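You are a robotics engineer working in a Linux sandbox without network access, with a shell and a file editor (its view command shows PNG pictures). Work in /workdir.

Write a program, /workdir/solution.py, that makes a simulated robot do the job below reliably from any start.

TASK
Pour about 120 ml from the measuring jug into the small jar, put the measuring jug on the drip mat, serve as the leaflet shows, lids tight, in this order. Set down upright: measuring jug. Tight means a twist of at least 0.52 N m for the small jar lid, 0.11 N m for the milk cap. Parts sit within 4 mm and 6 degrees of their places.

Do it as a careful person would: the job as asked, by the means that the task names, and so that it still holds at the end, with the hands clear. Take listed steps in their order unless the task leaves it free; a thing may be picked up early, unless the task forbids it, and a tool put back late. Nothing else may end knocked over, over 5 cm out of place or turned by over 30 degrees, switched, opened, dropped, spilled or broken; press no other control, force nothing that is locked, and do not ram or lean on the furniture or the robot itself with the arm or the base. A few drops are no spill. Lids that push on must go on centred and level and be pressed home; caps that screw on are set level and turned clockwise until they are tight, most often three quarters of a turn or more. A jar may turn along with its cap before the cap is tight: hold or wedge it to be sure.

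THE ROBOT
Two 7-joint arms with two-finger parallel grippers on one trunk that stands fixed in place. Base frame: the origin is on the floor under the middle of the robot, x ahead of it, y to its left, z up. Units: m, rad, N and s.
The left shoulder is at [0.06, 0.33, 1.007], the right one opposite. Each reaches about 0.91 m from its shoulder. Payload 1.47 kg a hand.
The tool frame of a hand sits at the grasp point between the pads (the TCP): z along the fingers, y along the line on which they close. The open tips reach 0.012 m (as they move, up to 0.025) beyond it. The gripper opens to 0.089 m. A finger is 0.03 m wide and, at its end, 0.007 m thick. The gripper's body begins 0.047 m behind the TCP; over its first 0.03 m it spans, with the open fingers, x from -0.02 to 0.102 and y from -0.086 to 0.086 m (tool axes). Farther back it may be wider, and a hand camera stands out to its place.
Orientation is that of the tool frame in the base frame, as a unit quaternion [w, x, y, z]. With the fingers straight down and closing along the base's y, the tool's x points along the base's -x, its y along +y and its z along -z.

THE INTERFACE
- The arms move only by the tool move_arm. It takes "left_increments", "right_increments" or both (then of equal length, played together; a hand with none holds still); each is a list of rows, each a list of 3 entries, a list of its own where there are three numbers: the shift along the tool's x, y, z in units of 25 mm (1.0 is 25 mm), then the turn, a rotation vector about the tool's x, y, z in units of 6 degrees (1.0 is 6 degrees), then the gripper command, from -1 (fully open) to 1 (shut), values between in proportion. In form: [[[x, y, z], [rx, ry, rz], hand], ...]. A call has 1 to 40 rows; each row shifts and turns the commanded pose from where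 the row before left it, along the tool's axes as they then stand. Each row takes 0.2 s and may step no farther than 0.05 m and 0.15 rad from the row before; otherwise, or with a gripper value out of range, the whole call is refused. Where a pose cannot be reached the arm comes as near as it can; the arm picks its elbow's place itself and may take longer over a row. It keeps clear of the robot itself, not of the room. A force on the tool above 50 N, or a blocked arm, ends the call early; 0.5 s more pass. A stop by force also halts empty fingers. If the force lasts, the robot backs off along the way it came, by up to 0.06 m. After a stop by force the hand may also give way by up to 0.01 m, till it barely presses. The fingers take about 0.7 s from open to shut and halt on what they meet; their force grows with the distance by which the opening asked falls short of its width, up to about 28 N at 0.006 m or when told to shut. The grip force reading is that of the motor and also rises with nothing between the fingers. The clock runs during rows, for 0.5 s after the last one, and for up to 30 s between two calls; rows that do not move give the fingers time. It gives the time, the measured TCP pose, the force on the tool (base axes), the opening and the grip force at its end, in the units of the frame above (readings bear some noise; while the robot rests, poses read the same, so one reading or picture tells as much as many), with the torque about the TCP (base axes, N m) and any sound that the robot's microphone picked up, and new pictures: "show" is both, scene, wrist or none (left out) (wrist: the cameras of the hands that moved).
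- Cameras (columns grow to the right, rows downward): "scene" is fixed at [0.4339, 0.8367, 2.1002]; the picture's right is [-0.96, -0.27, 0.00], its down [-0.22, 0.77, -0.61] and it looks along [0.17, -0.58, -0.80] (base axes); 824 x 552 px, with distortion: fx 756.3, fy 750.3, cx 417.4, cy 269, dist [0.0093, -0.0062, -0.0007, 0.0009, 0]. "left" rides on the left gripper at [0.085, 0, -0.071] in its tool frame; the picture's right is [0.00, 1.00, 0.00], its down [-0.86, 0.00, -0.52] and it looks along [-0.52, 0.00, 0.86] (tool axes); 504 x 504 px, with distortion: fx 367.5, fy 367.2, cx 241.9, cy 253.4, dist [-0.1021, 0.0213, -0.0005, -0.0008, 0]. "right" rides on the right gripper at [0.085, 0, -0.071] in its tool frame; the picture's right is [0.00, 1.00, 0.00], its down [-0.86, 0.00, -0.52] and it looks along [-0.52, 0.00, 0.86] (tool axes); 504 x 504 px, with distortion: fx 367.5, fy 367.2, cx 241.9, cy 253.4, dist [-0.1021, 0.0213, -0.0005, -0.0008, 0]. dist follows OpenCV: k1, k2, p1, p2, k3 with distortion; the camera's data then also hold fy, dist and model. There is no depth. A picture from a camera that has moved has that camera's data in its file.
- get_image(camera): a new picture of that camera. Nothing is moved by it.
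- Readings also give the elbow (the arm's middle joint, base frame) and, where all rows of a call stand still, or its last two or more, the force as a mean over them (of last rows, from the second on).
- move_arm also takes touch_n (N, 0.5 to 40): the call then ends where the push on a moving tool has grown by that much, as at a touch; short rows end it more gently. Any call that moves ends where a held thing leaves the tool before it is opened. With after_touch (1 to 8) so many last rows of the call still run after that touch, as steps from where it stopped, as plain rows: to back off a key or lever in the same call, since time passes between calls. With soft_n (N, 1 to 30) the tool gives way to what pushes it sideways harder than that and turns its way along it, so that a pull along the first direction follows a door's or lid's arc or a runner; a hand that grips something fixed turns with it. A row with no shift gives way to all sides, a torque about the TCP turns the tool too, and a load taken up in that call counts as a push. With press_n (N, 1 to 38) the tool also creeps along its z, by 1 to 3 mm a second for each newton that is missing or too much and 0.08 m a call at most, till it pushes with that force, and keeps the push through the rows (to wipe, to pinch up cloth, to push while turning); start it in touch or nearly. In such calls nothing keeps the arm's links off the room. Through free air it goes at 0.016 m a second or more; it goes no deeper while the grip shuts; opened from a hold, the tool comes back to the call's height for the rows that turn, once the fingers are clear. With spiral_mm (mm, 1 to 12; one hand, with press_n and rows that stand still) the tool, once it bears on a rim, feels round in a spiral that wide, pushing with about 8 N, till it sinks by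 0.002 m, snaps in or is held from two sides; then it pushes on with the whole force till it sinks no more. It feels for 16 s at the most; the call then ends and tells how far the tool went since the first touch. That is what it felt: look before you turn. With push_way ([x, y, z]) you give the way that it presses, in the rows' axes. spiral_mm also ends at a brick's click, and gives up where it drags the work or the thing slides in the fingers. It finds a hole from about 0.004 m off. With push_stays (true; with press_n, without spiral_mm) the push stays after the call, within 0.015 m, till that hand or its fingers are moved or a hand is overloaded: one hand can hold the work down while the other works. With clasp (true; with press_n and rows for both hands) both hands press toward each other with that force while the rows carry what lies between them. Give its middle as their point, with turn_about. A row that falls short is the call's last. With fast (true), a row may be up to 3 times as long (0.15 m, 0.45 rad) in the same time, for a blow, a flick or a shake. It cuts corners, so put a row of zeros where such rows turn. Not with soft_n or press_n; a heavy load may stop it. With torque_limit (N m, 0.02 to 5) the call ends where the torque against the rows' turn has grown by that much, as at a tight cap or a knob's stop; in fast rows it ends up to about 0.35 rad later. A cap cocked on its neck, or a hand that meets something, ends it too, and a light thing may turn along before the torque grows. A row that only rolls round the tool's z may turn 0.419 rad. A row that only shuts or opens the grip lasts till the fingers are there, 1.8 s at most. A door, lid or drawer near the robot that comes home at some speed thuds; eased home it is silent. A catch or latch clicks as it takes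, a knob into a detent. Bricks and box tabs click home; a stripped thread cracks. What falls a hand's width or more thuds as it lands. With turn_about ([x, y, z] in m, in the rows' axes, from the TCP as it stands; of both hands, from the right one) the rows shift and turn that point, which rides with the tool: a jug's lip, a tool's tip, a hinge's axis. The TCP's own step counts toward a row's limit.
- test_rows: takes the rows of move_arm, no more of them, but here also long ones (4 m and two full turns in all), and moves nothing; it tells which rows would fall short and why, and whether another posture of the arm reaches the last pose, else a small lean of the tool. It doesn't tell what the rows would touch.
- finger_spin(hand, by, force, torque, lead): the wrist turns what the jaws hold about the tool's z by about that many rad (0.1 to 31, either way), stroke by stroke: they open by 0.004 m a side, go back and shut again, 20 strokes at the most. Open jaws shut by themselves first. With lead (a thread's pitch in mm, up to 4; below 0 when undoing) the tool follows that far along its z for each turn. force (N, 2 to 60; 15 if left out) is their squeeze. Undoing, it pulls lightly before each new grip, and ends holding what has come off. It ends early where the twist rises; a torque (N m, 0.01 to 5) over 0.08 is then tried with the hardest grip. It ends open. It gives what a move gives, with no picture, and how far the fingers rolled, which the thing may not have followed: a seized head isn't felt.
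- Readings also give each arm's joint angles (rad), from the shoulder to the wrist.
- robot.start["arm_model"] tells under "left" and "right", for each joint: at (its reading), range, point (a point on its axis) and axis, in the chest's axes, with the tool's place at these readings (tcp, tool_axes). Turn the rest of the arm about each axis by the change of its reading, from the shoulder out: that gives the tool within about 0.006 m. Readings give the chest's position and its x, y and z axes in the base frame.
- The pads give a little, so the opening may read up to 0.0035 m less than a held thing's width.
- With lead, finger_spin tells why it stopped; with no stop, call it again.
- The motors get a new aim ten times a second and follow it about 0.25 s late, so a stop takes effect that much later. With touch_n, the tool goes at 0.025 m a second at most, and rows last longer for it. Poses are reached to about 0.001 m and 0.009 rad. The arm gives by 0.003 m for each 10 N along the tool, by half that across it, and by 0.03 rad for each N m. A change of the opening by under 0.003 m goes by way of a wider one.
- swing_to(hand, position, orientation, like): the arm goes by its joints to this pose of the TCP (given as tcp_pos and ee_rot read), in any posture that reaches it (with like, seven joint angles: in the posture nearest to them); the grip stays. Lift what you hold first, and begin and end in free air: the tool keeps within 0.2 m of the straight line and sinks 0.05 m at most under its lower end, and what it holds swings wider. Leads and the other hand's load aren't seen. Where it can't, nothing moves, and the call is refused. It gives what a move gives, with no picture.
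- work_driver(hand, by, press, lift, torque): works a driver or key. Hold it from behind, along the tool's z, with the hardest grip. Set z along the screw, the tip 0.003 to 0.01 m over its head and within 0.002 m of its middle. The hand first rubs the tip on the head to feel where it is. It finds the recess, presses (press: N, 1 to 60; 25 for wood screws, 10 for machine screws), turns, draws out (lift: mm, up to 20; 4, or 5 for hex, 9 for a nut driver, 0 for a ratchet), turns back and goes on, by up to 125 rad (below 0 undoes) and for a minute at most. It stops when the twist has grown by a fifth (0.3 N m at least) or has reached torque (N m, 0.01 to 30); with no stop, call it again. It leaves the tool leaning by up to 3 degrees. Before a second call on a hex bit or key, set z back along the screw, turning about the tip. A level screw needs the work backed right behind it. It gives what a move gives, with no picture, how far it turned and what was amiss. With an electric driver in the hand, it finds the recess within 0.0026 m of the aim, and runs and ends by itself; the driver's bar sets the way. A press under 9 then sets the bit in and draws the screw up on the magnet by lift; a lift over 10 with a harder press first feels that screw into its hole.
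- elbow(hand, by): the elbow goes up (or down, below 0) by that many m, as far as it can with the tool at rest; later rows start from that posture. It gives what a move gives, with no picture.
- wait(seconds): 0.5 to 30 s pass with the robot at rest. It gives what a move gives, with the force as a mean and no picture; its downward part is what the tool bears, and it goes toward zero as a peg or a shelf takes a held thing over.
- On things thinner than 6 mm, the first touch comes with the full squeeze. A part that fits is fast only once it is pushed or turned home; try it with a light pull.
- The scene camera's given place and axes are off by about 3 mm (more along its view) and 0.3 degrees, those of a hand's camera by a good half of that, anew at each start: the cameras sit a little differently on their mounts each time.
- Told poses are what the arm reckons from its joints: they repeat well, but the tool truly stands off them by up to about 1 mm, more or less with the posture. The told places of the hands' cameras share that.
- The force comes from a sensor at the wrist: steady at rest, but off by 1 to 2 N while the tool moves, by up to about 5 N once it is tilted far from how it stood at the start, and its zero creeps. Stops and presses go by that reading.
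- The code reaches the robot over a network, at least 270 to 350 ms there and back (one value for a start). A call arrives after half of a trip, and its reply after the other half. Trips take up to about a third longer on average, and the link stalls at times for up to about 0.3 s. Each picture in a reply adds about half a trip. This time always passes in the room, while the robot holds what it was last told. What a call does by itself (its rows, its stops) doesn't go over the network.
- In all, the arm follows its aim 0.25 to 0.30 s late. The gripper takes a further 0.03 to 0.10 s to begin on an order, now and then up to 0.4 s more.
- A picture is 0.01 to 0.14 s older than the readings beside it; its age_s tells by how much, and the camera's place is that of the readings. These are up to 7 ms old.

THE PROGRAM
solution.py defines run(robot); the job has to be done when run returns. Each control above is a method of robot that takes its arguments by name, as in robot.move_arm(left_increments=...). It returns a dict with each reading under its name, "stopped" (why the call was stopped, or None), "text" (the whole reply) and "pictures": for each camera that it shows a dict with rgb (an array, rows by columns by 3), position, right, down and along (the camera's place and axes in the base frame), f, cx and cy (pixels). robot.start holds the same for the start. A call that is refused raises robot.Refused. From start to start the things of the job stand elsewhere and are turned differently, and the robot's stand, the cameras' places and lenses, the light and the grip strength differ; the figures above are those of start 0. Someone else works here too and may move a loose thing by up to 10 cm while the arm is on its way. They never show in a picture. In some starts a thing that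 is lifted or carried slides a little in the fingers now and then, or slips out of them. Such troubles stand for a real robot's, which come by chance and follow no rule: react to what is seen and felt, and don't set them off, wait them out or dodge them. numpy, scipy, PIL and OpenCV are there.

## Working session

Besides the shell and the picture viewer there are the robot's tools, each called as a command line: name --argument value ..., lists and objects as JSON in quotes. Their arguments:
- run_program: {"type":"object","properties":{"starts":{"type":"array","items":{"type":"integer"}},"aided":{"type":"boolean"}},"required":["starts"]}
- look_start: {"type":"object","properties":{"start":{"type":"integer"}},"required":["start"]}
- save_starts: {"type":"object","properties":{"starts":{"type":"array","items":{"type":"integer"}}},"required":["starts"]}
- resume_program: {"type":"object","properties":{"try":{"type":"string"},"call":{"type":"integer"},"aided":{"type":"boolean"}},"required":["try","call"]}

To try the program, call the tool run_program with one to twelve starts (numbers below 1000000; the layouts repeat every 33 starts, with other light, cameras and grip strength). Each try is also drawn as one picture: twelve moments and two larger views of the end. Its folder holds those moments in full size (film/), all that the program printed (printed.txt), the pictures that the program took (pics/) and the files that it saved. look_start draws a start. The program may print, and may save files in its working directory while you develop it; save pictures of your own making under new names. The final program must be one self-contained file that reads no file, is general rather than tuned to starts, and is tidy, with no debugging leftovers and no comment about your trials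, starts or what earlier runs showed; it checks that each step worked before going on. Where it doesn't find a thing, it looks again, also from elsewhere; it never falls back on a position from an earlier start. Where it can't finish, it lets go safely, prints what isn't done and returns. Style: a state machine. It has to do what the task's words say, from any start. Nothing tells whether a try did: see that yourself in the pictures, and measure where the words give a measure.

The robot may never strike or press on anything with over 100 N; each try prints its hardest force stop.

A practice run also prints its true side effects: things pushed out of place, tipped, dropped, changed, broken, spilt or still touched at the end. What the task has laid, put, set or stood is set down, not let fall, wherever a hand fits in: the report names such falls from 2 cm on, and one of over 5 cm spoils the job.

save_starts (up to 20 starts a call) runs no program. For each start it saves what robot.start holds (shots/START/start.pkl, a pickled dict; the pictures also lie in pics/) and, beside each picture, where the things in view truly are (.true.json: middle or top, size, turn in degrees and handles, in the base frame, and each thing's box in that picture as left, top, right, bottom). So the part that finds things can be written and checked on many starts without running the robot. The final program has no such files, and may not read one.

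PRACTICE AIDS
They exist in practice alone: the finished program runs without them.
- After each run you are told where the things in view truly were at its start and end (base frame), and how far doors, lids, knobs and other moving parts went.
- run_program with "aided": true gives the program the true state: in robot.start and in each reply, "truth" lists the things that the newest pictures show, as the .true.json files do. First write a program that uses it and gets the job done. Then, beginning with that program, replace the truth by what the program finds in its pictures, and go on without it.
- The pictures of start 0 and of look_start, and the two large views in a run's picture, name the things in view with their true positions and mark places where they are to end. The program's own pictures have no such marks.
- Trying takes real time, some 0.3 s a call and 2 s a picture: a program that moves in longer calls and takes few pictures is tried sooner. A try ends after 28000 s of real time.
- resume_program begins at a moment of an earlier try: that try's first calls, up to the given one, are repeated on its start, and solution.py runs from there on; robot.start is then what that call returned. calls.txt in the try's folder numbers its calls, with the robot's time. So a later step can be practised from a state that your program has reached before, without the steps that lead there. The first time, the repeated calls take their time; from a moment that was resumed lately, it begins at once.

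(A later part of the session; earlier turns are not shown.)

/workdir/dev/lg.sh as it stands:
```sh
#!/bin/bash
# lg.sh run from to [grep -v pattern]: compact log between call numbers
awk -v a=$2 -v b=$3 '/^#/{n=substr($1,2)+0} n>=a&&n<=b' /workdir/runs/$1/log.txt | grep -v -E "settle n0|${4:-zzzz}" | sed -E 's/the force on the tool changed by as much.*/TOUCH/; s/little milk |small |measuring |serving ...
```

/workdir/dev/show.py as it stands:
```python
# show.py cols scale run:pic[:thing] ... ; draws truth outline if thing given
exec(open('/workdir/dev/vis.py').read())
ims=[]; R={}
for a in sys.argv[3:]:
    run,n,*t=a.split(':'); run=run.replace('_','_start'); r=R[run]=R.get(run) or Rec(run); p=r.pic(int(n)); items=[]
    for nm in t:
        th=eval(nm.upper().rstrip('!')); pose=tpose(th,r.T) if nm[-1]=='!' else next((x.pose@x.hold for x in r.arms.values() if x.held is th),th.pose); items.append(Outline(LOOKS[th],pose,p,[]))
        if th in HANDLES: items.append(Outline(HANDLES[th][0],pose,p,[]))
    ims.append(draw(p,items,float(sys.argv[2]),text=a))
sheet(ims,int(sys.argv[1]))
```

run_program --starts '[154,151,137,152,160,173,178,181,183,186,189,196]' --aided true

```text
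start 154: the program ran to its end; ended at 1067 s after 588 calls; force stops 0; side effects: none; picture: runs/018_start154/film.png
truly, at the start (base frame, m): measuring jug middle [0.795, 0.126, 0.961], turned 145.0 degrees; small jar middle [0.519, -0.228, 0.951], turned -103.0 degrees; drip mat middle [0.526, -0.084, 0.903], turned -2.0 degrees; little milk bottle middle [0.391, 0.265, 0.937], turned -42.0 degrees; syrup vial middle [0.541, 0.072, 0.93], turned 45.0 degrees; steel straw middle [0.48, 0.056, 0.988], turned -90.0 degrees; wooden stirrer middle [0.48, 0.016, 0.983], turned -90.0 degrees; order tag middle [0.48, 0.138, 0.931], turned -90.0 degrees; small jar lid middle [0.523, -0.213, 0.998], turned -103.0 degrees; milk cap middle [0.571, 0.429, 0.907], turned -18.0 degrees; vial cork middle [0.526, 0.135, 0.91], turned 159.0 degrees; garnish holder middle [0.48, 0.22, 0.915], turned -90.0 degrees; pump collar middle [0.41, -0.05, 0.909], turned -84.0 degrees; serving board middle [0.615, 0.18, 0.913], turned -90.0 degrees
truly, at the end (base frame, m): measuring jug middle [0.53, -0.066, 0.965], turned 73.0 degrees; small jar middle [0.616, 0.286, 0.965], turned 91.0 degrees; drip mat middle [0.526, -0.084, 0.903], turned -2.0 degrees; little milk bottle middle [0.631, 0.175, 0.949], turned -119.0 degrees; syrup vial middle [0.636, 0.114, 0.943], turned 69.0 degrees; steel straw middle [0.649, 0.057, 0.984], turned -166.0 degrees; wooden stirrer middle [0.596, 0.057, 0.979], turned -104.0 degrees; order tag middle [0.576, 0.139, 0.937], turned -90.0 degrees; small jar lid middle [0.616, 0.27, 1.012], turned 39.0 degrees; milk cap middle [0.631, 0.175, 0.982], turned 88.0 degrees; vial cork middle [0.636, 0.114, 0.975], turned -111.0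 degrees
truly, parts that move: blender speed dial turns from 0 (shut) to 120 (open) degrees: 0 at the start, 0 to 0 on the way, 0 at the end; pulse key slides from 0 (shut) to 2 (open) mm: -0 at the start, -0 to -0 on the way, -0 at the end; frothing disc turns from 0 (shut) to 360 (open) degrees: 0 at the start, 0 to 0 on the way, 0 at the end; waffle heat dial turns from 0 (shut) to 210 (open) degrees: 0 at the start, 0 to 0 on the way, 0 at the end; waffle iron lid turns from 0 (shut) to 86 (open) degrees: -0 at the start, -0 to -0 on the way, -0 at the end; top counter unit drawer slides from 0 (shut) to 475 (open) mm: 0 at the start, 0 to 0 on the way, 0 at the end; right counter cupboard door turns from 0 (shut) to 108 (open) degrees: 0 at the start, 0 to 0 on the way, 0 at the end
[#410 pic69] seat_vial: the left arm was stopped on its way: stopped (left hand): the held thing left the tool; the commanded pose is now the measured one
[#588 pic100] The order is served.

start 151: the program ran to its end; ended at 1156 s after 612 calls; force stops 0; side effects: none; picture: runs/018_start151/film.png
truly, at the start (base frame, m): measuring jug middle [0.802, 0.343, 0.961], turned 94.0 degrees; small jar middle [0.53, -0.207, 0.951], turned 155.0 degrees; drip mat middle [0.795, 0.105, 0.903], turned 146.0 degrees; little milk bottle middle [0.423, 0.294, 0.937], turned 77.0 degrees; syrup vial middle [0.376, 0.353, 0.931], turned 24.0 degrees; steel straw middle [0.504, 0.081, 0.988], turned -88.0 degrees; wooden stirrer middle [0.505, 0.041, 0.983], turned -88.0 degrees; order tag middle [0.5, 0.163, 0.931], turned -88.0 degrees; small jar lid middle [0.545, -0.213, 0.998], turned 155.0 degrees; milk cap middle [0.527, 0.422, 0.914], turned 176.0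 degrees; vial cork middle [0.426, 0.156, 0.91], turned 143.0 degrees; pump collar middle [0.41, 0.0, 0.909], turned -84.0 degrees; garnish holder middle [0.497, 0.245, 0.915], turned -88.0 degrees; serving board middle [0.615, 0.23, 0.913], turned -90.0 degrees; waffle heat dial middle [0.632, -0.119, 0.964], turned to 0.0 degrees (shut 0.0, open 210.0)
truly, at the end (base frame, m): measuring jug middle [0.791, 0.123, 0.965], turned 103.0 degrees; small jar middle [0.615, 0.336, 0.965], turned 91.0 degrees; drip mat middle [0.796, 0.105, 0.903], turned 146.0 degrees; little milk bottle middle [0.631, 0.226, 0.949], turned -2.0 degrees; syrup vial middle [0.636, 0.164, 0.943], turned -51.0 degrees; steel straw middle [0.649, 0.108, 0.984], turned -59.0 degrees; wooden stirrer middle [0.595, 0.107, 0.979], turned -70.0 degrees; order tag middle [0.576, 0.19, 0.937], turned -90.0 degrees; small jar lid middle [0.615, 0.321, 1.012], turned -146.0 degrees; milk cap middle [0.631, 0.226, 0.982], turned -59.0 degrees; vial cork middle [0.636, 0.164, 0.975], turned -139.0 degrees
truly, parts that move: waffle heat dial turns from 0 (shut) to 210 (open) degrees: 0 at the start, 0 to 0 on the way, 0 at the end; blender speed dial turns from 0 (shut) to 120 (open) degrees: 0 at the start, 0 to 0 on the way, 0 at the end; frothing disc turns from 0 (shut) to 360 (open) degrees: 0 at the start, 0 to 0 on the way, 0 at the end; drive coupling turns from 0 (shut) to 360 (open) degrees: 0 at the start, 0 to 0 on the way, 0 at the end; waffle iron lid turns from 0 (shut) to 86 (open) degrees: -0 at the start, -0 to -0 on the way, -0 at the end; top counter unit drawer slides from 0 (shut) to 475 (open) mm: 0 at the start, 0 to 0 on the way, 0 at the end; pulse key slides from 0 (shut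) to 2 (open) mm: -0 at the start, -0 to -0 on the way, -0 at the end; right counter cupboard door turns from 0 (shut) to 108 (open) degrees: 0 at the start, 0 to 0 on the way, 0 at the end
[#467 pic81] fit_cork: the cork is in doubt: it has moved
[#484 pic85] fit_cork: the cork is in doubt: the fingers shut to 0 mm
[#612 pic109] The order is served.

start 137: the program ran to its end; ended at 1061 s after 559 calls; force stops 0; side effects: none; picture: runs/018_start137/film.png
truly, at the start (base frame, m): measuring jug middle [0.804, 0.215, 0.961], turned 136.0 degrees; small jar middle [0.417, -0.288, 0.951], turned -53.0 degrees; drip mat middle [0.804, 0.049, 0.903], turned 94.0 degrees; little milk bottle middle [0.379, 0.126, 0.937], turned 178.0 degrees; syrup vial middle [0.528, 0.206, 0.931], turned -90.0 degrees; steel straw middle [0.472, 0.002, 0.988], turned -90.0 degrees; wooden stirrer middle [0.472, -0.038, 0.983], turned -90.0 degrees; order tag middle [0.472, 0.084, 0.931], turned -90.0 degrees; small jar lid middle [0.408, -0.276, 0.998], turned -53.0 degrees; milk cap middle [0.556, 0.395, 0.907], turned 56.0 degrees; vial cork middle [0.538, 0.154, 0.91], turned 11.0 degrees; garnish holder middle [0.473, 0.166, 0.915], turned -90.0 degrees; pump collar middle [0.41, -0.1, 0.909], turned -84.0 degrees
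truly, at the end (base frame, m): measuring jug middle [0.79, 0.054, 0.965], turned 154.0 degrees; small jar middle [0.615, 0.235, 0.965], turned 89.0 degrees; drip mat middle [0.804, 0.049, 0.903], turned 94.0 degrees; little milk bottle middle [0.632, 0.125, 0.949], turned 111.0 degrees; syrup vial middle [0.636, 0.064, 0.943], turned -89.0 degrees; steel straw middle [0.649, 0.007, 0.984], turned -25.0 degrees; wooden stirrer middle [0.593, 0.009, 0.979], turned -69.0 degrees; order tag middle [0.575, 0.09, 0.937], turned -90.0 degrees; small jar lid middle [0.615, 0.22, 1.012], turned -65.0 degrees; milk cap middle [0.632, 0.125, 0.982], turned 142.0 degrees; vial cork middle [0.636, 0.064, 0.975], turned 3.0 degrees; jar lid middle [0.591, 0.704, 1.026], turned 139.0 degrees
truly, parts that move: blender speed dial turns from 0 (shut) to 120 (open) degrees: 0 at the start, 0 to 0 on the way, 0 at the end; pulse key slides from 0 (shut) to 2 (open) mm: -0 at the start, -0 to -0 on the way, -0 at the end; frothing disc turns from 0 (shut) to 360 (open) degrees: 0 at the start, 0 to 0 on the way, 0 at the end; drive coupling turns from 0 (shut) to 360 (open) degrees: 0 at the start, 0 to 0 on the way, 0 at the end; waffle heat dial turns from 0 (shut) to 210 (open) degrees: 0 at the start, 0 to 0 on the way, 0 at the end; waffle iron lid turns from 0 (shut) to 86 (open) degrees: -0 at the start, -0 to -0 on the way, -0 at the end; top counter unit drawer slides from 0 (shut) to 475 (open) mm: 0 at the start, 0 to 0 on the way, 0 at the end; second counter unit drawer slides from 0 (shut) to 475 (open) mm: 0 at the start, 0 to 0 on the way, 0 at the end
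[#456 pic79] fit_cork: the cork has swung in the fingers
[#559 pic98] The order is served.

start 152: the program ran to its end; ended at 1118 s after 599 calls; force stops 0; side effects: none; picture: runs/018_start152/film.png
truly, at the start (base frame, m): measuring jug middle [0.72, 0.308, 0.961], turned 70.0 degrees; small jar middle [0.516, -0.111, 0.951], turned -20.0 degrees; drip mat middle [0.729, -0.024, 0.903], turned 179.0 degrees; little milk bottle middle [0.354, 0.277, 0.937], turned 92.0 degrees; syrup vial middle [0.496, 0.489, 0.931], turned 169.0 degrees; steel straw middle [0.43, 0.056, 0.988], turned -90.0 degrees; wooden stirrer middle [0.43, 0.016, 0.983], turned -90.0 degrees; order tag middle [0.43, 0.138, 0.931], turned -90.0 degrees; small jar lid middle [0.502, -0.106, 0.998], turned -20.0 degrees; milk cap middle [0.333, 0.37, 0.907], turned -149.0 degrees; vial cork middle [0.315, 0.153, 0.91], turned 49.0 degrees; pump collar middle [0.36, -0.05, 0.909], turned -84.0 degrees; garnish holder middle [0.43, 0.22, 0.915], turned -90.0 degrees; waffle heat dial middle [0.582, -0.169, 0.964], turned to 0.0 degrees (shut 0.0, open 210.0); serving board middle [0.565, 0.18, 0.913], turned -90.0 degrees
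truly, at the end (base frame, m): measuring jug middle [0.725, -0.006, 0.965], turned 103.0 degrees; small jar middle [0.565, 0.285, 0.965], turned 91.0 degrees; drip mat middle [0.729, -0.024, 0.903], turned 179.0 degrees; little milk bottle middle [0.581, 0.174, 0.949], turned -10.0 degrees; syrup vial middle [0.586, 0.114, 0.943], turned 84.0 degrees; steel straw middle [0.599, 0.058, 0.984], turned -28.0 degrees; wooden stirrer middle [0.545, 0.057, 0.979], turned -76.0 degrees; order tag middle [0.526, 0.14, 0.937], turned -90.0 degrees; small jar lid middle [0.566, 0.27, 1.012], turned -79.0 degrees; milk cap middle [0.581, 0.174, 0.982], turned 3.0 degrees; vial cork middle [0.586, 0.114, 0.975], turned 48.0 degrees; jar lid middle [0.538, 0.771, 1.026], turned 111.0 degrees
truly, parts that move: waffle heat dial turns from 0 (shut) to 210 (open) degrees: 0 at the start, 0 to 0 on the way, 0 at the end; blender speed dial turns from 0 (shut) to 120 (open) degrees: 0 at the start, 0 to 0 on the way, 0 at the end; frothing disc turns from 0 (shut) to 360 (open) degrees: 0 at the start, 0 to 0 on the way, 0 at the end; pulse key slides from 0 (shut) to 2 (open) mm: -0 at the start, -0 to -0 on the way, -0 at the end; waffle iron lid turns from 0 (shut) to 86 (open) degrees: -0 at the start, -0 to -0 on the way, -0 at the end; top counter unit drawer slides from 0 (shut) to 475 (open) mm: 0 at the start, 0 to 0 on the way, 0 at the end; drive coupling turns from 0 (shut) to 360 (open) degrees: 0 at the start, 0 to 0 on the way, 0 at the end; blender hood turns from 0 (shut) to 98 (open) degrees: -0 at the start, -0 to -0 on the way, -0 at the end
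[#496 pic84] seat_straw: the straw slipped out of the fingers
[#511 pic87] seat_straw: the straw is in doubt: it seems to be elsewhere
[#599 pic104] The order is served.

start 160: the program ran to its end; ended at 1190 s after 623 calls; force stops 0; side effects: none; picture: runs/018_start160/film.png
truly, at the start (base frame, m): measuring jug middle [0.866, -0.005, 0.961], turned 30.0 degrees; small jar middle [0.483, -0.196, 0.951], turned -159.0 degrees; drip mat middle [0.68, -0.094, 0.903], turned -89.0 degrees; little milk bottle middle [0.467, 0.382, 0.92], turned -93.0 degrees; syrup vial middle [0.631, 0.135, 0.931], turned 90.0 degrees; steel straw middle [0.568, 0.003, 0.988], turned -89.0 degrees; wooden stirrer middle [0.568, -0.037, 0.983], turned -89.0 degrees; order tag middle [0.567, 0.085, 0.931], turned -89.0 degrees; small jar lid middle [0.497, -0.191, 0.998], turned -159.0 degrees; milk cap middle [0.623, 0.439, 0.907], turned -69.0 degrees; vial cork middle [0.582, 0.26, 0.918], turned -76.0 degrees; pump collar middle [0.51, -0.1, 0.909], turned -84.0 degrees
truly, at the end (base frame, m): measuring jug middle [0.662, -0.099, 0.965], turned -164.0 degrees; small jar middle [0.716, 0.236, 0.965], turned 89.0 degrees; drip mat middle [0.68, -0.094, 0.903], turned -89.0 degrees; little milk bottle middle [0.731, 0.125, 0.949], turned -39.0 degrees; syrup vial middle [0.735, 0.064, 0.943], turned 30.0 degrees; steel straw middle [0.75, 0.008, 0.984], turned -29.0 degrees; wooden stirrer middle [0.695, 0.007, 0.979], turned -75.0 degrees; order tag middle [0.675, 0.09, 0.937], turned -90.0 degrees; small jar lid middle [0.716, 0.22, 1.012], turned 2.0 degrees; milk cap middle [0.731, 0.125, 0.982], turned -31.0 degrees; vial cork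 middle [0.735, 0.064, 0.975], turned -1.0 degrees
truly, parts that move: blender speed dial turns from 0 (shut) to 120 (open) degrees: 0 at the start, 0 to 0 on the way, 0 at the end; pulse key slides from 0 (shut) to 2 (open) mm: -0 at the start, -0 to -0 on the way, -0 at the end; frothing disc turns from 0 (shut) to 360 (open) degrees: 0 at the start, 0 to 0 on the way, 0 at the end; drive coupling turns from 0 (shut) to 360 (open) degrees: 0 at the start, 0 to 0 on the way, 0 at the end; waffle heat dial turns from 0 (shut) to 210 (open) degrees: 0 at the start, 0 to 0 on the way, 0 at the end; waffle iron lid turns from 0 (shut) to 86 (open) degrees: -0 at the start, -0 to -0 on the way, -0 at the end; top counter unit drawer slides from 0 (shut) to 475 (open) mm: 0 at the start, 0 to 0 on the way, 0 at the end; right counter cupboard door turns from 0 (shut) to 108 (open) degrees: 0 at the start, 0 to 0 on the way, 0 at the end
[#359 pic65] seat_bottle: the milk bottle is in doubt: it is not seen in its place
[#547 pic92] seat_straw: the straw is in doubt: it seems to be elsewhere
[#623 pic105] The order is served.

start 173: the program ran to its end; ended at 1106 s after 583 calls; force stops 0; side effects: none; picture: runs/018_start173/film.png
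truly, at the start (base frame, m): measuring jug middle [0.894, 0.26, 0.961], turned 124.0 degrees; small jar middle [0.53, -0.273, 0.951], turned -51.0 degrees; drip mat middle [0.69, -0.045, 0.903], turned -90.0 degrees; little milk bottle middle [0.571, 0.231, 0.945], turned -106.0 degrees; syrup vial middle [0.586, 0.444, 0.939], turned -114.0 degrees; steel straw middle [0.576, 0.074, 0.988], turned -90.0 degrees; wooden stirrer middle [0.576, 0.034, 0.983], turned -90.0 degrees; order tag middle [0.577, 0.156, 0.931], turned -90.0 degrees; small jar lid middle [0.52, -0.26, 0.998], turned -51.0 degrees; milk cap middle [0.487, 0.36, 0.907], turned -85.0 degrees; vial cork middle [0.675, 0.452, 0.91], turned -174.0 degrees; pump collar middle [0.51, -0.05, 0.909], turned -84.0 degrees
truly, at the end (base frame, m): measuring jug middle [0.693, -0.031, 0.965], turned 76.0 degrees; small jar middle [0.716, 0.285, 0.965], turned 88.0 degrees; drip mat middle [0.69, -0.045, 0.903], turned -90.0 degrees; little milk bottle middle [0.731, 0.175, 0.949], turned 132.0 degrees; syrup vial middle [0.735, 0.114, 0.943], turned -159.0 degrees; steel straw middle [0.749, 0.058, 0.984], turned -32.0 degrees; wooden stirrer middle [0.695, 0.058, 0.979], turned -75.0 degrees; order tag middle [0.676, 0.14, 0.937], turned -90.0 degrees; small jar lid middle [0.715, 0.27, 1.012], turned -73.0 degrees; milk cap middle [0.731, 0.175, 0.982], turned -102.0 degrees; vial cork middle [0.735, 0.114, 0.975], turned -159.0 degrees
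truly, parts that move: blender speed dial turns from 0 (shut) to 120 (open) degrees: 0 at the start, 0 to 0 on the way, 0 at the end; pulse key slides from 0 (shut) to 2 (open) mm: -0 at the start, -0 to -0 on the way, -0 at the end; frothing disc turns from 0 (shut) to 360 (open) degrees: 0 at the start, 0 to 0 on the way, 0 at the end; waffle heat dial turns from 0 (shut) to 210 (open) degrees: 0 at the start, 0 to 0 on the way, 0 at the end; waffle iron lid turns from 0 (shut) to 86 (open) degrees: -0 at the start, -0 to -0 on the way, -0 at the end; top counter unit drawer slides from 0 (shut) to 475 (open) mm: 0 at the start, 0 to 0 on the way, 0 at the end; second counter unit drawer slides from 0 (shut) to 475 (open) mm: 0 at the start, 0 to 0 on the way, 0 at the end; right counter cupboard door turns from 0 (shut) to 108 (open) degrees: 0 at the start, 0 to 0 on the way, 0 at the end
[#471 pic78] seat_straw: the straw is in doubt: it seems to be elsewhere
[#583 pic95] The order is served.

start 178: the program ran to its end; ended at 1021 s after 545 calls; force stops 0; side effects: none; picture: runs/018_start178/film.png
truly, at the start (base frame, m): measuring jug middle [0.768, 0.106, 0.961], turned -21.0 degrees; small jar middle [0.516, -0.192, 0.951], turned -31.0 degrees; drip mat middle [0.59, 0.005, 0.903], turned -90.0 degrees; little milk bottle middle [0.475, 0.353, 0.945], turned 149.0 degrees; syrup vial middle [0.509, 0.241, 0.939], turned -93.0 degrees; steel straw middle [0.48, 0.106, 0.988], turned -90.0 degrees; wooden stirrer middle [0.48, 0.066, 0.983], turned -90.0 degrees; order tag middle [0.48, 0.188, 0.931], turned -90.0 degrees; small jar lid middle [0.502, -0.184, 0.998], turned -31.0 degrees; milk cap middle [0.528, 0.551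, 0.907], turned -175.0 degrees; vial cork middle [0.412, 0.138, 0.91], turned 53.0 degrees; pump collar middle [0.41, 0.0, 0.909], turned -84.0 degrees; waffle heat dial middle [0.632, -0.119, 0.964], turned to 0.0 degrees (shut 0.0, open 210.0); garnish holder middle [0.48, 0.27, 0.915], turned -90.0 degrees
truly, at the end (base frame, m): measuring jug middle [0.59, 0.023, 0.965], turned 89.0 degrees; small jar middle [0.616, 0.334, 0.965], turned 88.0 degrees; drip mat middle [0.59, 0.005, 0.903], turned -90.0 degrees; little milk bottle middle [0.632, 0.225, 0.949], turned 89.0 degrees; syrup vial middle [0.636, 0.164, 0.943], turned -153.0 degrees; steel straw middle [0.65, 0.108, 0.984], turned -149.0 degrees; wooden stirrer middle [0.595, 0.108, 0.979], turned -45.0 degrees; order tag middle [0.576, 0.189, 0.937], turned -90.0 degrees; small jar lid middle [0.615, 0.318, 1.012], turned -122.0 degrees; milk cap middle [0.632, 0.225, 0.982], turned -67.0 degrees; vial cork middle [0.636, 0.164, 0.975], turned 52.0 degrees
truly, parts that move: waffle heat dial turns from 0 (shut) to 210 (open) degrees: 0 at the start, 0 to 0 on the way, 0 at the end; blender speed dial turns from 0 (shut) to 120 (open) degrees: 0 at the start, 0 to 0 on the way, 0 at the end; pulse key slides from 0 (shut) to 2 (open) mm: -0 at the start, -0 to -0 on the way, -0 at the end; waffle iron lid turns from 0 (shut) to 86 (open) degrees: -0 at the start, -0 to -0 on the way, -0 at the end; top counter unit drawer slides from 0 (shut) to 475 (open) mm: 0 at the start, 0 to 0 on the way, 0 at the end; second counter unit drawer slides from 0 (shut) to 475 (open) mm: 0 at the start, 0 to 0 on the way, 0 at the end; blender hood turns from 0 (shut) to 98 (open) degrees: -0 at the start,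 -0 to -0 on the way, -0 at the end; frothing disc turns from 0 (shut) to 360 (open) degrees: 0 at the start, 0 to 0 on the way, 0 at the end
[#186 pic37] put_jug_on_mat: the drip mat is in doubt: it is not seen in its place
[#545 pic95] The order is served.

start 181: the program ran to its end; ended at 1122 s after 625 calls; force stops 0; side effects: none; picture: runs/018_start181/film.png
truly, at the start (base frame, m): measuring jug middle [0.848, -0.113, 0.961], turned 2.0 degrees; small jar middle [0.611, -0.428, 0.951], turned -148.0 degrees; drip mat middle [0.575, -0.273, 0.903], turned 7.0 degrees; little milk bottle middle [0.425, 0.201, 0.937], turned 41.0 degrees; syrup vial middle [0.525, 0.188, 0.939], turned -132.0 degrees; steel straw middle [0.53, -0.094, 0.988], turned -90.0 degrees; wooden stirrer middle [0.53, -0.134, 0.983], turned -90.0 degrees; order tag middle [0.53, -0.012, 0.931], turned -90.0 degrees; small jar lid middle [0.624, -0.42, 0.998], turned -148.0 degrees; milk cap middle [0.427, -0.021, 0.907], turned 162.0 degrees; vial cork middle [0.572, -0.034, 0.91], turned 45.0 degrees; garnish holder middle [0.53, 0.07, 0.915], turned -90.0 degrees; pump collar middle [0.46, -0.2, 0.909], turned -84.0 degrees
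truly, at the end (base frame, m): measuring jug middle [0.556, -0.265, 0.965], turned 157.0 degrees; small jar middle [0.668, 0.135, 0.965], turned 89.0 degrees; drip mat middle [0.575, -0.273, 0.903], turned 7.0 degrees; little milk bottle middle [0.683, 0.025, 0.949], turned -93.0 degrees; syrup vial middle [0.686, -0.035, 0.943], turned -147.0 degrees; steel straw middle [0.699, -0.093, 0.984], turned -148.0 degrees; wooden stirrer middle [0.642, -0.09, 0.979], turned -89.0 degrees; order tag middle [0.625, -0.01, 0.937], turned -90.0 degrees; small jar lid middle [0.667, 0.119, 1.012], turned -150.0 degrees; milk cap middle [0.683, 0.025, 0.982], turned -93.0 degrees; vial cork middle [0.686, -0.035, 0.975], turned -90.0 degrees
truly, parts that move: blender speed dial turns from 0 (shut) to 120 (open) degrees: 0 at the start, 0 to 0 on the way, 0 at the end; pulse key slides from 0 (shut) to 2 (open) mm: -0 at the start, -0 to -0 on the way, -0 at the end; frothing disc turns from 0 (shut) to 360 (open) degrees: 0 at the start, 0 to 0 on the way, 0 at the end; waffle heat dial turns from 0 (shut) to 210 (open) degrees: 0 at the start, 0 to 0 on the way, 0 at the end; waffle iron lid turns from 0 (shut) to 86 (open) degrees: -0 at the start, -0 to -0 on the way, -0 at the end; top counter unit drawer slides from 0 (shut) to 475 (open) mm: 0 at the start, 0 to 0 on the way, 0 at the end; second counter unit drawer slides from 0 (shut) to 475 (open) mm: 0 at the start, 0 to 0 on the way, 0 at the end; drive coupling turns from 0 (shut) to 360 (open) degrees: 0 at the start, 0 to 0 on the way, 0 at the end
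[#324 pic60] seat_bottle: the milk bottle is in doubt: it is not seen in its place
[#591 pic91] seat_tag: the order tag did not go into its place
[#625 pic99] The order is served.

start 183: the program ran to its end; ended at 1122 s after 576 calls; force stops 0; side effects: none; picture: runs/018_start183/film.png
truly, at the start (base frame, m): measuring jug middle [0.792, 0.01, 0.961], turned 63.0 degrees; small jar middle [0.506, -0.302, 0.951], turned 172.0 degrees; drip mat middle [0.769, -0.167, 0.903], turned -101.0 degrees; little milk bottle middle [0.391, 0.179, 0.92], turned 91.0 degrees; syrup vial middle [0.57, 0.297, 0.931], turned -156.0 degrees; steel straw middle [0.493, -0.121, 0.988], turned -89.0 degrees; wooden stirrer middle [0.494, -0.161, 0.983], turned -89.0 degrees; order tag middle [0.491, -0.039, 0.931], turned -89.0 degrees; small jar lid middle [0.521, -0.304, 0.998], turned 172.0 degrees; milk cap middle [0.374, 0.115, 0.907], turned 11.0 degrees; vial cork middle [0.406, -0.112, 0.91], turned 111.0 degrees; pump collar middle [0.41, -0.2, 0.909], turned -84.0 degrees; waffle heat dial middle [0.632, -0.319, 0.964], turned to 0.0 degrees (shut 0.0, open 210.0); garnish holder middle [0.489, 0.043, 0.915], turned -89.0 degrees
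truly, at the end (base frame, m): measuring jug middle [0.772, -0.151, 0.965], turned 80.0 degrees; small jar middle [0.617, 0.135, 0.965], turned 89.0 degrees; drip mat middle [0.769, -0.167, 0.903], turned -101.0 degrees; little milk bottle middle [0.632, 0.024, 0.949], turned -102.0 degrees; syrup vial middle [0.636, -0.037, 0.943], turned 144.0 degrees; steel straw middle [0.65, -0.093, 0.984], turned -120.0 degrees; wooden stirrer middle [0.595, -0.088, 0.979], turned -94.0 degrees; order tag middle [0.576, -0.01, 0.937], turned -90.0 degrees; small jar lid middle [0.617, 0.12, 1.012], turned -132.0 degrees; milk cap middle [0.632, 0.024, 0.982], turned 104.0 degrees; vial cork middle [0.636, -0.037, 0.975], turned 155.0 degrees
truly, parts that move: waffle heat dial turns from 0 (shut) to 210 (open) degrees: 0 at the start, 0 to 0 on the way, 0 at the end; blender speed dial turns from 0 (shut) to 120 (open) degrees: 0 at the start, 0 to 0 on the way, 0 at the end; pulse key slides from 0 (shut) to 2 (open) mm: -0 at the start, -0 to -0 on the way, -0 at the end; waffle iron lid turns from 0 (shut) to 86 (open) degrees: -0 at the start, -0 to -0 on the way, -0 at the end; top counter unit drawer slides from 0 (shut) to 475 (open) mm: 0 at the start, 0 to 0 on the way, 0 at the end; frothing disc turns from 0 (shut) to 360 (open) degrees: 0 at the start, 0 to 0 on the way, 0 at the end; blender hood turns from 0 (shut) to 98 (open) degrees: -0 at the start, -0 to -0 on the way, -0 at the end
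[#576 pic93] The order is served.

start 186: the program ran to its end; ended at 1636 s after 663 calls; force stops 0; side effects: spilled 73 ml or g; something was spilt; picture: runs/018_start186/film.png
truly, at the start (base frame, m): measuring jug middle [0.884, 0.096, 0.961], turned -73.0 degrees; small jar middle [0.526, -0.278, 0.951], turned -138.0 degrees; drip mat middle [0.596, -0.054, 0.903], turned 108.0 degrees; little milk bottle middle [0.423, 0.415, 0.937], turned 76.0 degrees; syrup vial middle [0.527, 0.271, 0.939], turned -77.0 degrees; steel straw middle [0.508, 0.101, 0.988], turned -90.0 degrees; wooden stirrer middle [0.508, 0.061, 0.983], turned -90.0 degrees; order tag middle [0.508, 0.183, 0.931], turned -90.0 degrees; small jar lid middle [0.538, -0.268, 0.998], turned -138.0 degrees; milk cap middle [0.527, 0.546, 0.907], turned -176.0 degrees; vial cork middle [0.408, 0.18, 0.91], turned -82.0 degrees; pump collar middle [0.46, 0.0, 0.909], turned -84.0 degrees
truly, at the end (base frame, m): measuring jug middle [0.602, -0.036, 0.965], turned 80.0 degrees; small jar middle [0.505, -0.05, 0.947], turned 93.0 degrees; drip mat middle [0.597, -0.054, 0.903], turned 108.0 degrees; little milk bottle middle [0.423, 0.415, 0.937], turned 76.0 degrees; syrup vial middle [0.527, 0.271, 0.939], turned -77.0 degrees; steel straw middle [0.508, 0.101, 0.988], turned -90.0 degrees; wooden stirrer middle [0.508, 0.061, 0.983], turned -90.0 degrees; order tag middle [0.508, 0.183, 0.931], turned -90.0 degrees; small jar lid middle [0.632, 0.468, 0.907], turned 95.0 degrees; milk cap middle [0.527, 0.546, 0.907], turned -176.0 degrees; vial cork middle [0.408, 0.18, 0.91], turned -82.0 degrees
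truly, parts that move: blender speed dial turns from 0 (shut) to 120 (open) degrees: 0 at the start, 0 to 0 on the way, 0 at the end; pulse key slides from 0 (shut) to 2 (open) mm: -0 at the start, -0 to -0 on the way, -0 at the end; frothing disc turns from 0 (shut) to 360 (open) degrees: 0 at the start, 0 to 0 on the way, 0 at the end; drive coupling turns from 0 (shut) to 360 (open) degrees: 0 at the start, 0 to 0 on the way, 0 at the end; waffle heat dial turns from 0 (shut) to 210 (open) degrees: 0 at the start, 0 to 0 on the way, -0 at the end; waffle iron lid turns from 0 (shut) to 86 (open) degrees: -0 at the start, -0 to -0 on the way, -0 at the end; top counter unit drawer slides from 0 (shut) to 475 (open) mm: 0 at the start, 0 to 0 on the way, 0 at the end; second counter unit drawer slides from 0 (shut) to 475 (open) mm: 0 at the start, 0 to 0 on the way, 0 at the end
[#194 pic38] seat_jar: the left hand was stopped: stopped in row 5 (left hand): the held thing left the tool; the commanded pose is now the measured one
[#249 pic50] seat_jar: the small jar is in doubt: it was not found
[#304 pic62] seat_jar: the small jar is in doubt: it was not found
[#357 pic74] seat_jar: the small jar is in doubt: it was not found
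[#405 pic86] seat_jar: the small jar is in doubt: it was not found
[#459 pic98] seat_jar: the small jar is in doubt: it was not found
[#510 pic110] seat_jar: the small jar is in doubt: it was not found
[#557 pic122] seat_jar: the small jar is in doubt: it was not found
[#610 pic134] seat_jar: the small jar is in doubt: it was not found
[#662 pic146] seat_jar: the small jar is in doubt: it was not found
[#663 pic146] Not done: small jar, jar lid, milk bottle, milk cap, syrup vial, cork, straw, stirrer, order tag

start 189: the program ran to its end; ended at 1041 s after 554 calls; force stops 0; side effects: none; picture: runs/018_start189/film.png
truly, at the start (base frame, m): measuring jug middle [0.845, 0.1, 0.961], turned 40.0 degrees; small jar middle [0.543, -0.307, 0.951], turned 135.0 degrees; drip mat middle [0.625, -0.101, 0.903], turned -90.0 degrees; little milk bottle middle [0.511, 0.2, 0.945], turned -11.0 degrees; syrup vial middle [0.4, 0.017, 0.931], turned -88.0 degrees; steel straw middle [0.503, 0.041, 0.988], turned -92.0 degrees; wooden stirrer middle [0.501, 0.001, 0.983], turned -92.0 degrees; order tag middle [0.507, 0.123, 0.931], turned -92.0 degrees; small jar lid middle [0.554, -0.318, 0.998], turned 135.0 degrees; milk cap middle [0.623, 0.355, 0.907], turned -11.0 degrees; vial cork middle [0.571, 0.054, 0.91], turned 169.0 degrees; pump collar middle [0.46, -0.1, 0.909], turned -84.0 degrees; garnish holder middle [0.51, 0.205, 0.915], turned -92.0 degrees; waffle heat dial middle [0.682, -0.219, 0.964], turned to 0.0 degrees (shut 0.0, open 210.0)
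truly, at the end (base frame, m): measuring jug middle [0.606, -0.101, 0.965], turned -180.0 degrees; small jar middle [0.665, 0.235, 0.965], turned 90.0 degrees; drip mat middle [0.625, -0.101, 0.903], turned -90.0 degrees; little milk bottle middle [0.682, 0.126, 0.949], turned -47.0 degrees; syrup vial middle [0.685, 0.064, 0.943], turned -103.0 degrees; steel straw middle [0.7, 0.007, 0.984], turned -28.0 degrees; wooden stirrer middle [0.645, 0.009, 0.979], turned -58.0 degrees; order tag middle [0.625, 0.089, 0.937], turned -90.0 degrees; small jar lid middle [0.665, 0.22, 1.012], turned -161.0 degrees; milk cap middle [0.682, 0.126, 0.982], turned 87.0 degrees; vial cork middle [0.685, 0.064, 0.975], turned -146.0 degrees
truly, parts that move: waffle heat dial turns from 0 (shut) to 210 (open) degrees: 0 at the start, 0 to 0 on the way, 0 at the end; blender speed dial turns from 0 (shut) to 120 (open) degrees: 0 at the start, 0 to 0 on the way, 0 at the end; pulse key slides from 0 (shut) to 2 (open) mm: -0 at the start, -0 to -0 on the way, -0 at the end; frothing disc turns from 0 (shut) to 360 (open) degrees: 0 at the start, 0 to 0 on the way, 0 at the end; waffle iron lid turns from 0 (shut) to 86 (open) degrees: -0 at the start, -0 to -0 on the way, -0 at the end; top counter unit drawer slides from 0 (shut) to 475 (open) mm: 0 at the start, 0 to 0 on the way, 0 at the end; second counter unit drawer slides from 0 (shut) to 475 (open) mm: 0 at the start, 0 to 0 on the way, 0 at the end; right counter cupboard door turns from 0 (shut) to 108 (open) degrees: 0 at the start, 0 to 0 on the way, 0 at the end
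[#465 pic81] seat_straw: the straw is in doubt: it seems to be elsewhere
[#554 pic98] The order is served.

start 196: the program ran to its end; ended at 953 s after 520 calls; force stops 0; side effects: none; picture: runs/018_start196/film.png
truly, at the start (base frame, m): measuring jug middle [0.835, 0.134, 0.961], turned -161.0 degrees; small jar middle [0.534, -0.215, 0.951], turned 98.0 degrees; drip mat middle [0.568, -0.059, 0.903], turned -175.0 degrees; little milk bottle middle [0.619, 0.44, 0.937], turned 34.0 degrees; syrup vial middle [0.528, 0.438, 0.939], turned 13.0 degrees; steel straw middle [0.53, 0.106, 0.988], turned -90.0 degrees; wooden stirrer middle [0.53, 0.066, 0.983], turned -90.0 degrees; order tag middle [0.53, 0.188, 0.931], turned -90.0 degrees; small jar lid middle [0.536, -0.231, 0.998], turned 98.0 degrees; milk cap middle [0.447, 0.511, 0.907], turned -59.0 degrees; vial cork middle [0.553, 0.527, 0.91], turned 116.0 degrees; pump collar middle [0.46, 0.0, 0.909], turned -84.0 degrees; garnish holder middle [0.53, 0.27, 0.915], turned -90.0 degrees
truly, at the end (base frame, m): measuring jug middle [0.574, -0.043, 0.965], turned 65.0 degrees; small jar middle [0.667, 0.336, 0.965], turned 88.0 degrees; drip mat middle [0.568, -0.059, 0.903], turned -175.0 degrees; little milk bottle middle [0.682, 0.225, 0.949], turned -12.0 degrees; syrup vial middle [0.686, 0.164, 0.943], turned -62.0 degrees; steel straw middle [0.699, 0.107, 0.984], turned -35.0 degrees; wooden stirrer middle [0.646, 0.108, 0.979], turned -72.0 degrees; order tag middle [0.625, 0.189, 0.937], turned -90.0 degrees; small jar lid middle [0.667, 0.32, 1.012], turned -147.0 degrees; milk cap middle [0.682, 0.225, 0.982], turned 0.0 degrees; vial cork middle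 [0.686, 0.164, 0.975], turned 86.0 degrees
truly, parts that move: blender speed dial turns from 0 (shut) to 120 (open) degrees: 0 at the start, 0 to 0 on the way, 0 at the end; pulse key slides from 0 (shut) to 2 (open) mm: -0 at the start, -0 to -0 on the way, -0 at the end; frothing disc turns from 0 (shut) to 360 (open) degrees: 0 at the start, 0 to 0 on the way, 0 at the end; drive coupling turns from 0 (shut) to 360 (open) degrees: 0 at the start, 0 to 0 on the way, 0 at the end; waffle heat dial turns from 0 (shut) to 210 (open) degrees: 0 at the start, 0 to 0 on the way, 0 at the end; waffle iron lid turns from 0 (shut) to 86 (open) degrees: -0 at the start, -0 to -0 on the way, -0 at the end; top counter unit drawer slides from 0 (shut) to 475 (open) mm: 0 at the start, 0 to 0 on the way, 0 at the end; second counter unit drawer slides from 0 (shut) to 475 (open) mm: 0 at the start, 0 to 0 on the way, 0 at the end
[#520 pic87] The order is served.
```

```bash
cd /workdir; dev/lg.sh 018_start186 184 202 | cut -c1-420; python dev/show.py 3 1 018_186:37 018_186:38 018_186:39 >/dev/null
```

```text
 | P37l | TRACK jug l0.57 c0.88 n997 moved[.2 1.1 -.3] err(-.9,-1.8,-.3) yaw-.7 lean0.0/0
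STATE put_jug_on_mat after call 185
STATE seat_jar after call 185
#186 368.8 l travel/glide/move n7 [.6196,.0732,1.1579] [-.1,.4,.0] [-.05,-.01,.01] .0336 .1 y-103.0 
#187 370.9 l travel/<genexpr>/swing n0 [.4222,-.1106,1.0679] [.4,.8,.5] [-.12,.07,-.01] .0336 .0 y-93.8 
#188 372.4 l pick/close_on/grip n1 [.4219,-.111,1.0682] [.0,.5,.1] [-.08,.02,-.01] .0708 .0 y-93.9 | P38l | TRACK jar l0.63 c0.49 n1676 moved[.3 .4 -.3] err(-.2,-.0,-.2) yaw0.9 lean0.0/0
#190 373.9 l pick/close_on/move n1 [.4222,-.1106,1.0531] [.1,.4,.0] [-.09,.01,.0] .0708 .0 y-91.0 
#191 376.7 l pick/close_on/reach_in n10 touch_n=7 [.4223,-.1105,1.0074] [-.1,.4,.0] [-.06,.0,-.01] .0708 .0 y-91.1 
#192 378.8 l close_on/squeeze/grip n1 [.422,-.1105,1.0078] [-.1,.4,.2] [-.05,-.01,-.01] .0561 27.5 y-91.2 
#193 380.7 l lift/withdraw/move n5 [.4228,-.1106,1.053] [-.4,.2,-3.0] [-.04,-.05,-.01] .0561 27.9 y-91.2 
#194 383.7 l travel/glide/move n5 [.4228,-.0262,1.0866] [-.1,.5,.0] [-.07,.0,-.01] .0 22.8 y-91.2 the held thing left the tool; the commanded pose is now the 
!! seat_jar: the left hand was stopped: stopped in row 5 (left hand): the held thing left the tool; the commanded pose is now the measured one
#195 384.9 l recover/free_hands/grip n1 [.4227,-.0262,1.0866] [.0,.6,.0] [-.09,.02,-.01] .0199 .0 y-91.2 
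#196 387.1 l travel/glide/move n5 [.3744,.0227,1.1443] [.0,.6,.1] [-.09,.01,-.01] .0199 .1 y-91.1 
#197 389.1 l travel/<genexpr>/swing n0 [.3595,.2121,1.1892] [-.1,.5,.3] [.0,-.01,-.02] .0199 .1 y-75.5 
#198 391.0 l travel/glide/move n5 [.3796,.1334,1.1471] [.0,.5,.4] [.0,.01,-.03] .0199 .0 y-74.6 
#199 392.6 l locate/look_at/grip n1 [.3795,.1336,1.1473] [.0,.5,.1] [-.03,.0,-.04] .0888 .0 y-74.7 | P39l | FIND jar 1p q0.40 h0 [.536 .007 .904] err(29.2,71.7,7.0) yaw99.2 lean0.0/87 cpu2.0
#201 398.1 l travel/<genexpr>/swing n0 [.2002,.6199,1.2207] [.2,.5,.1] [-.07,.04,-.01] .0888 .1 y50.1 | OTHER POSTURE [-.62 -.03 .97 1.71 .22 1.32 2.14] [-.36 -.017 .719 1.703 .201 1.325 2.152]
#202 401.7 r travel/<genexpr>/swing n0 [.5165,-.1099,1.1051] [-.1,.6,-.3] [-.07,-.01,.01] .0888 .1 y-104.8 
```

View /workdir/tmp/m.png

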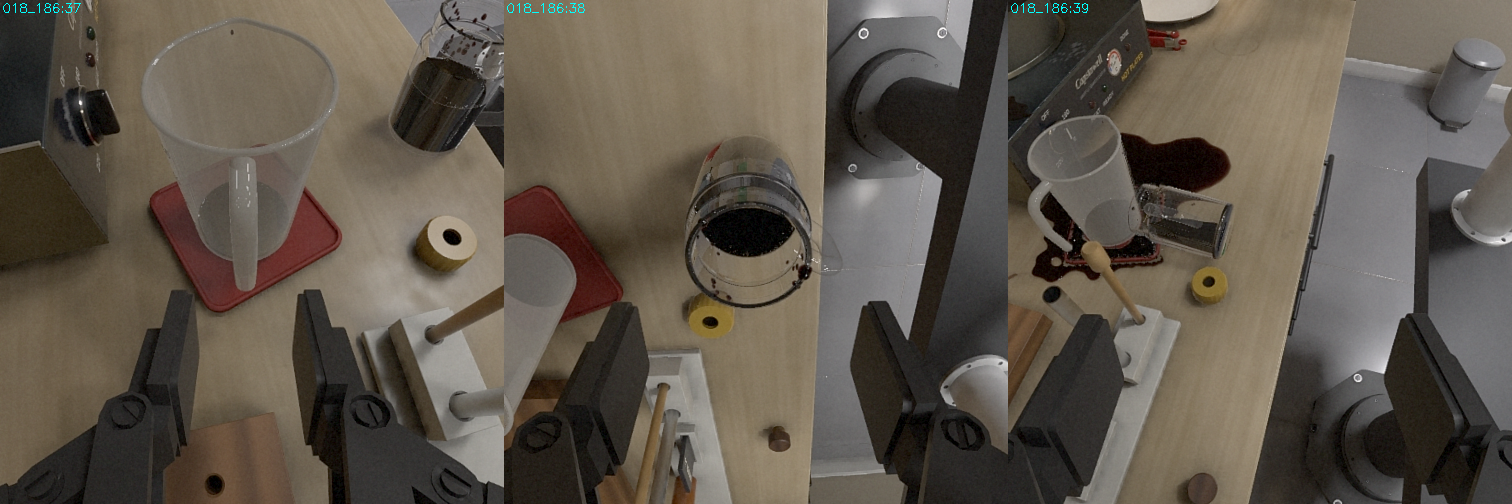

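```bash
cd /workdir && dev/lg.sh 018_start154 402 412 | cut -c1-330; echo; dev/lg.sh 018_start152 488 513 | cut -c1-400; echo; dev/lg.sh 018_start151 450 486 'travel' | cut -c1-400
```

```text
#402 751.1 l travel/<genexpr>/swing n0 [.3762,.0683,1.0138] [-.1,.3,.2] [-.08,-.01,-.02] .0414 .0 y59.9 | P69l | TRACK vial l0.71 c0.37 n583 moved[-.4 -.3 -.] err(-.4,-.8,-.0) lean0.0/0
#405 753.9 l pick/close_on/move n1 [.3755,.0677,.9994] [-.3,.2,.3] [-.08,-.01,-.01] .0414 .0 y59.7 
#406 756.6 l pick/close_on/reach_in n10 touch_n=7 [.3764,.0692,.9545] [-.1,.4,-.3] [-.1,.01,-.01] .0414 .1 y60.3 
#407 757.8 l close_on/squeeze/grip n1 [.3764,.0691,.9545] [-.3,.5,.3] [-.06,.01,-.01] .0278 27.8 y60.3 
#408 759.6 l lift/withdraw/move n5 [.3764,.0692,.9994] [-.1,.6,-.5] [-.12,.01,-.01] .0278 27.6 y60.4 
#409 761.6 l travel/glide/move n5 [.3765,.1531,1.0324] [-.3,.5,-.6] [-.11,-.02,-.02] .0 22.5 y60.3 | OTHER POSTURE [.18 .52 .26 1.22 -.13 1.42 1.74] [.077 -.424 .361 2.236 .15 1.309 1.422]
#410 762.6 l travel/<genexpr>/swing n0 [.3767,.1529,1.0324] [.3,.1,-.4] [-.06,.06,-.01] .0 23.4 y60.3 the held thing left the tool; the commanded pose is now the 
!! seat_vial: the left arm was stopped on its way: stopped (left hand): the held thing left the tool; the commanded pose is now the measured one
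#411 763.8 l recover/free_hands/grip n1 [.3765,.1529,1.0323] [.1,.1,-.4] [-.05,.04,-.01] .02 .1 y60.3 
#412 765.3 l travel/glide/move n3 [.3767,.1528,1.077] [-.1,.2,-.3] [-.08,.01,-.03] .02 .1 y60.4 


#489 917.3 l travel/glide/move n3 [.5537,.1256,1.0913] [-.3,.0,-.5] [-.01,-.05,-.01] .0375 .0 y-60.1 
#490 919.8 l travel/<genexpr>/swing n0 [.4257,.0721,1.1173] [-.7,.1,.2] [-.02,-.09,.01] .0375 .0 y-76.1 
#491 921.0 l pick/close_on/grip n1 [.4266,.0723,1.1168] [-.7,-.2,.2] [.03,-.08,.01] .0255 .0 y-76.0 | P84l | TRACK straw l0.54 c0.86 n292 moved[-.3 .5 -.] err(-.7,.2,.0) lean0.1/0
#493 922.7 l pick/close_on/move n1 [.4262,.0692,1.1027] [-.9,.0,.2] [-.01,-.12,.02] .0255 .0 y-76.0 
#494 925.5 l pick/close_on/reach_in n10 touch_n=7 [.4286,.0575,1.0588] [-.7,-.2,.1] [.02,-.07,.02] .0255 .0 y-76.5 
#495 926.7 l close_on/squeeze/grip n1 [.4286,.0577,1.059] [-.8,.1,.3] [-.02,-.1,.02] .0115 28.1 y-76.5 
#496 928.7 l lift/withdraw/move n5 [.4291,.0581,1.1036] [-1.0,.1,.4] [-.01,-.13,.01] .0 23.1 y-76.5 
!! seat_straw: the straw slipped out of the fingers
#497 930.0 l recover/free_hands/grip n1 [.4292,.0581,1.1036] [-1.1,.0,.2] [-.01,-.13,.03] .0199 .0 y-76.5 
#498 932.4 l travel/<genexpr>/swing n0 [.1989,.6207,1.2208] [-.6,-.1,-.2] [.0,-.08,-.01] .0199 .1 y50.2 | OTHER POSTURE [.18 -1.38 .61 2.57 .32 .78 .33] [1.302 -.972 .087 2.505 -.963 1.164 1.306]
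#499 936.7 r travel/<genexpr>/swing n0 [.2687,-.0705,1.2104] [-2.2,.0,.3] [-.02,-.13,-.1] .0417 .1 y15.1 
#500 938.6 r travel/glide/move n5 [.2693,.0135,1.1778] [-2.1,-.3,.3] [.01,-.12,-.03] .0417 .0 y14.6 
#501 940.2 r locate/look_at/grip n1 [.2691,.0136,1.1777] [-2.5,-.2,-.1] [.0,-.19,-.06] .0888 .0 y15.1 | P85r | FIND straw 1p q0.70 h1 [.429 .056 .908] err(-1.0,.8,-.1) lean0.1/0 cpu0.5
#503 943.8 r travel/glide/move n7 [.2679,-.1116,1.2273] [-2.5,.2,.2] [-.06,-.14,-.13] .0888 .0 y14.9 
#504 947.3 r travel/<genexpr>/swing n0 [.1997,-.6202,1.2198] [-.8,.1,-.2] [-.02,-.11,.02] .0888 .0 y-50.1 
#505 950.9 l travel/<genexpr>/swing n0 [.3254,.0799,1.1474] [-.6,-.5,-.3] [.08,-.09,.0] .0199 .1 y179.9 
#506 952.4 l travel/glide/move n3 [.3508,.0559,1.122] [-.6,-.7,-.3] [.08,-.09,.01] .0199 .1 y-179.7 
#507 954.1 l close_up/look_at/grip n1 [.3507,.0561,1.1216] [-.6,-.6,-.2] [.08,-.07,.01] .0888 .0 y-179.7 | P86l | FIND straw 2p q0.68 h1 [.429 .055 .908] err(-1.0,-.2,.1) lean0.2/0 cpu1.1
STATE seat_straw after call 508
#509 960.1 l travel/<genexpr>/swing n0 [.4293,.0872,1.1106] [-.8,-.3,.3] [.07,-.09,.03] .0888 .0 y-91.3 
#510 961.6 l pick/close_on/grip n1 [.4291,.0877,1.1104] [-1.1,-.1,.5] [.05,-.12,.06] .0255 .1 y-90.8 | P87l | TRACK straw l0.32 c0.45 n176 moved[.4 -.7 -.] err(-.7,-.8,.1) lean0.2/0 | FIND straw 1p q0.60 h1 [.466 .106 .914] err(36.4,131.2,-74.0) lean90.0/0 cpu0.9
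!! seat_straw: the straw is in doubt: it seems to be elsewhere
#512 966.6 l travel/<genexpr>/swing n0 [.2006,.6198,1.2202] [-.4,-.5,.3] [.06,-.07,-.02] .0255 .0 y49.9 | OTHER POSTURE [.27 -1.31 .56 2.56 .15 .77 .44] [1.309 -.97 .084 2.484 -.962 1.18 1.288]
#513 970.1 r travel/<genexpr>/swing n0 [.2689,-.072,1.219] [-2.2,.2,.0] [-.02,-.16,-.11] .0888 .0 y15.4 


#450 855.9 l pick/close_on/reach_in n10 touch_n=7 [.4262,.168,.9283] [-.2,.0,.3] [.03,-.02,.03] .0376 .0 y-91.2 
#451 857.1 l close_on/squeeze/grip n1 [.4263,.1682,.9284] [-.2,.0,.7] [.02,-.06,.06] .0236 28.0 y-90.3 
#452 859.0 l lift/withdraw/move n5 [.4259,.1693,.9737] [-.2,-.2,-.4] [-.01,-.02,.04] .0236 28.3 y-90.3 | P79l | INHAND cork l0.57 n281 moved[.1 -.2 .5] [.2 -.4 .] err(1.3,.2,-.8) lean89.8/90 was(1.0,.2,-.4) lean90.0/90
#458 869.1 l rearrange/set_down/move n4 [.3677,.1008,.9417] [-.3,-.1,.5] [-.02,.03,.0] .0236 27.8 y-149.6 
#459 871.8 l rearrange/set_down/lower n9 touch_n=4 [.368,.1006,.9286] [.3,.2,.6] [-.02,.04,.0] .0236 28.2 y-149.7 TOUCH
#460 873.3 l set_down/release/grip n1 [.368,.1006,.9285] [.1,.0,.4] [-.02,.06,.02] .0376 .0 y-149.7 
#461 875.4 l release/withdraw/move n6 [.3305,.0798,.9716] [-.3,-.5,.2] [.03,-.01,.04] .0376 .1 y-149.6 | P80l | TRACK cork l0.48 c0.34 n348 moved[-1.3 1.3 .1] err(4.9,3.0,1.1) lean90.1/61 | P81l | TRACK cork l0.39 c0.58 n207 moved[-9.6 -5.1 -.] err(-4.5,-2.5,1.1) lean90.1/61
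!! fit_cork: the cork is in doubt: it has moved
#470 899.8 l locate/look_at/grip n1 [.3308,.2018,1.1477] [-.3,-.1,.0] [.0,-.04,.01] .0887 .0 y119.8 | P82l | FIND cork 1p q0.59 h1 [.373 .104 .908] err(-1.7,2.0,4.9) lean39.3/61 cpu1.2 | P83l | FIND cork 2p q0.51 h1 [.393 .111 .905] err(5.6,1.7,-1.1) lean61.9/61 cpu2.2 | P84l | FIND cork 3p q0.54 h1 [.376 .105 .906] err(2.5,2.8,2.9) lean44.7/61 cpu3.2
STATE fit_cork after call 478
#480 927.7 l pick/close_on/grip n1 [.3941,.129,.997] [-.3,-.1,.3] [.03,-.04,.02] .0381 .0 y50.9 | P85l | TRACK cork l0.68 c0.46 n218 moved[1.8 -1.3 .] err(3.8,1.9,3.0) lean44.7/61
#482 929.3 l pick/close_on/move n1 [.3922,.1264,.9835] [-.4,-.1,-.1] [.01,-.05,.02] .0381 .1 y55.8 
#483 932.2 l pick/close_on/reach_in n10 touch_n=7 [.385,.1156,.9387] [-.4,.0,.2] [.01,-.05,.02] .0381 .1 y56.1 
#484 933.7 l close_on/squeeze/grip n1 [.3875,.1153,.9468] [-1.1,.9,13.5] [-.08,.01,.02] .0 22.0 y56.0 
!! fit_cork: the cork is in doubt: the fingers shut to 0 mm
#485 935.5 l recover/free_hands/grip n1 [.3877,.1152,.9465] [-.5,-.2,.0] [.04,-.06,.02] .0201 .0 y56.0 
#486 937.7 l free_hands/withdraw/move n7 [.3941,.1288,.9968] [-.6,-.4,.1] [.06,-.09,.02] .0201 .1 y56.2 
```

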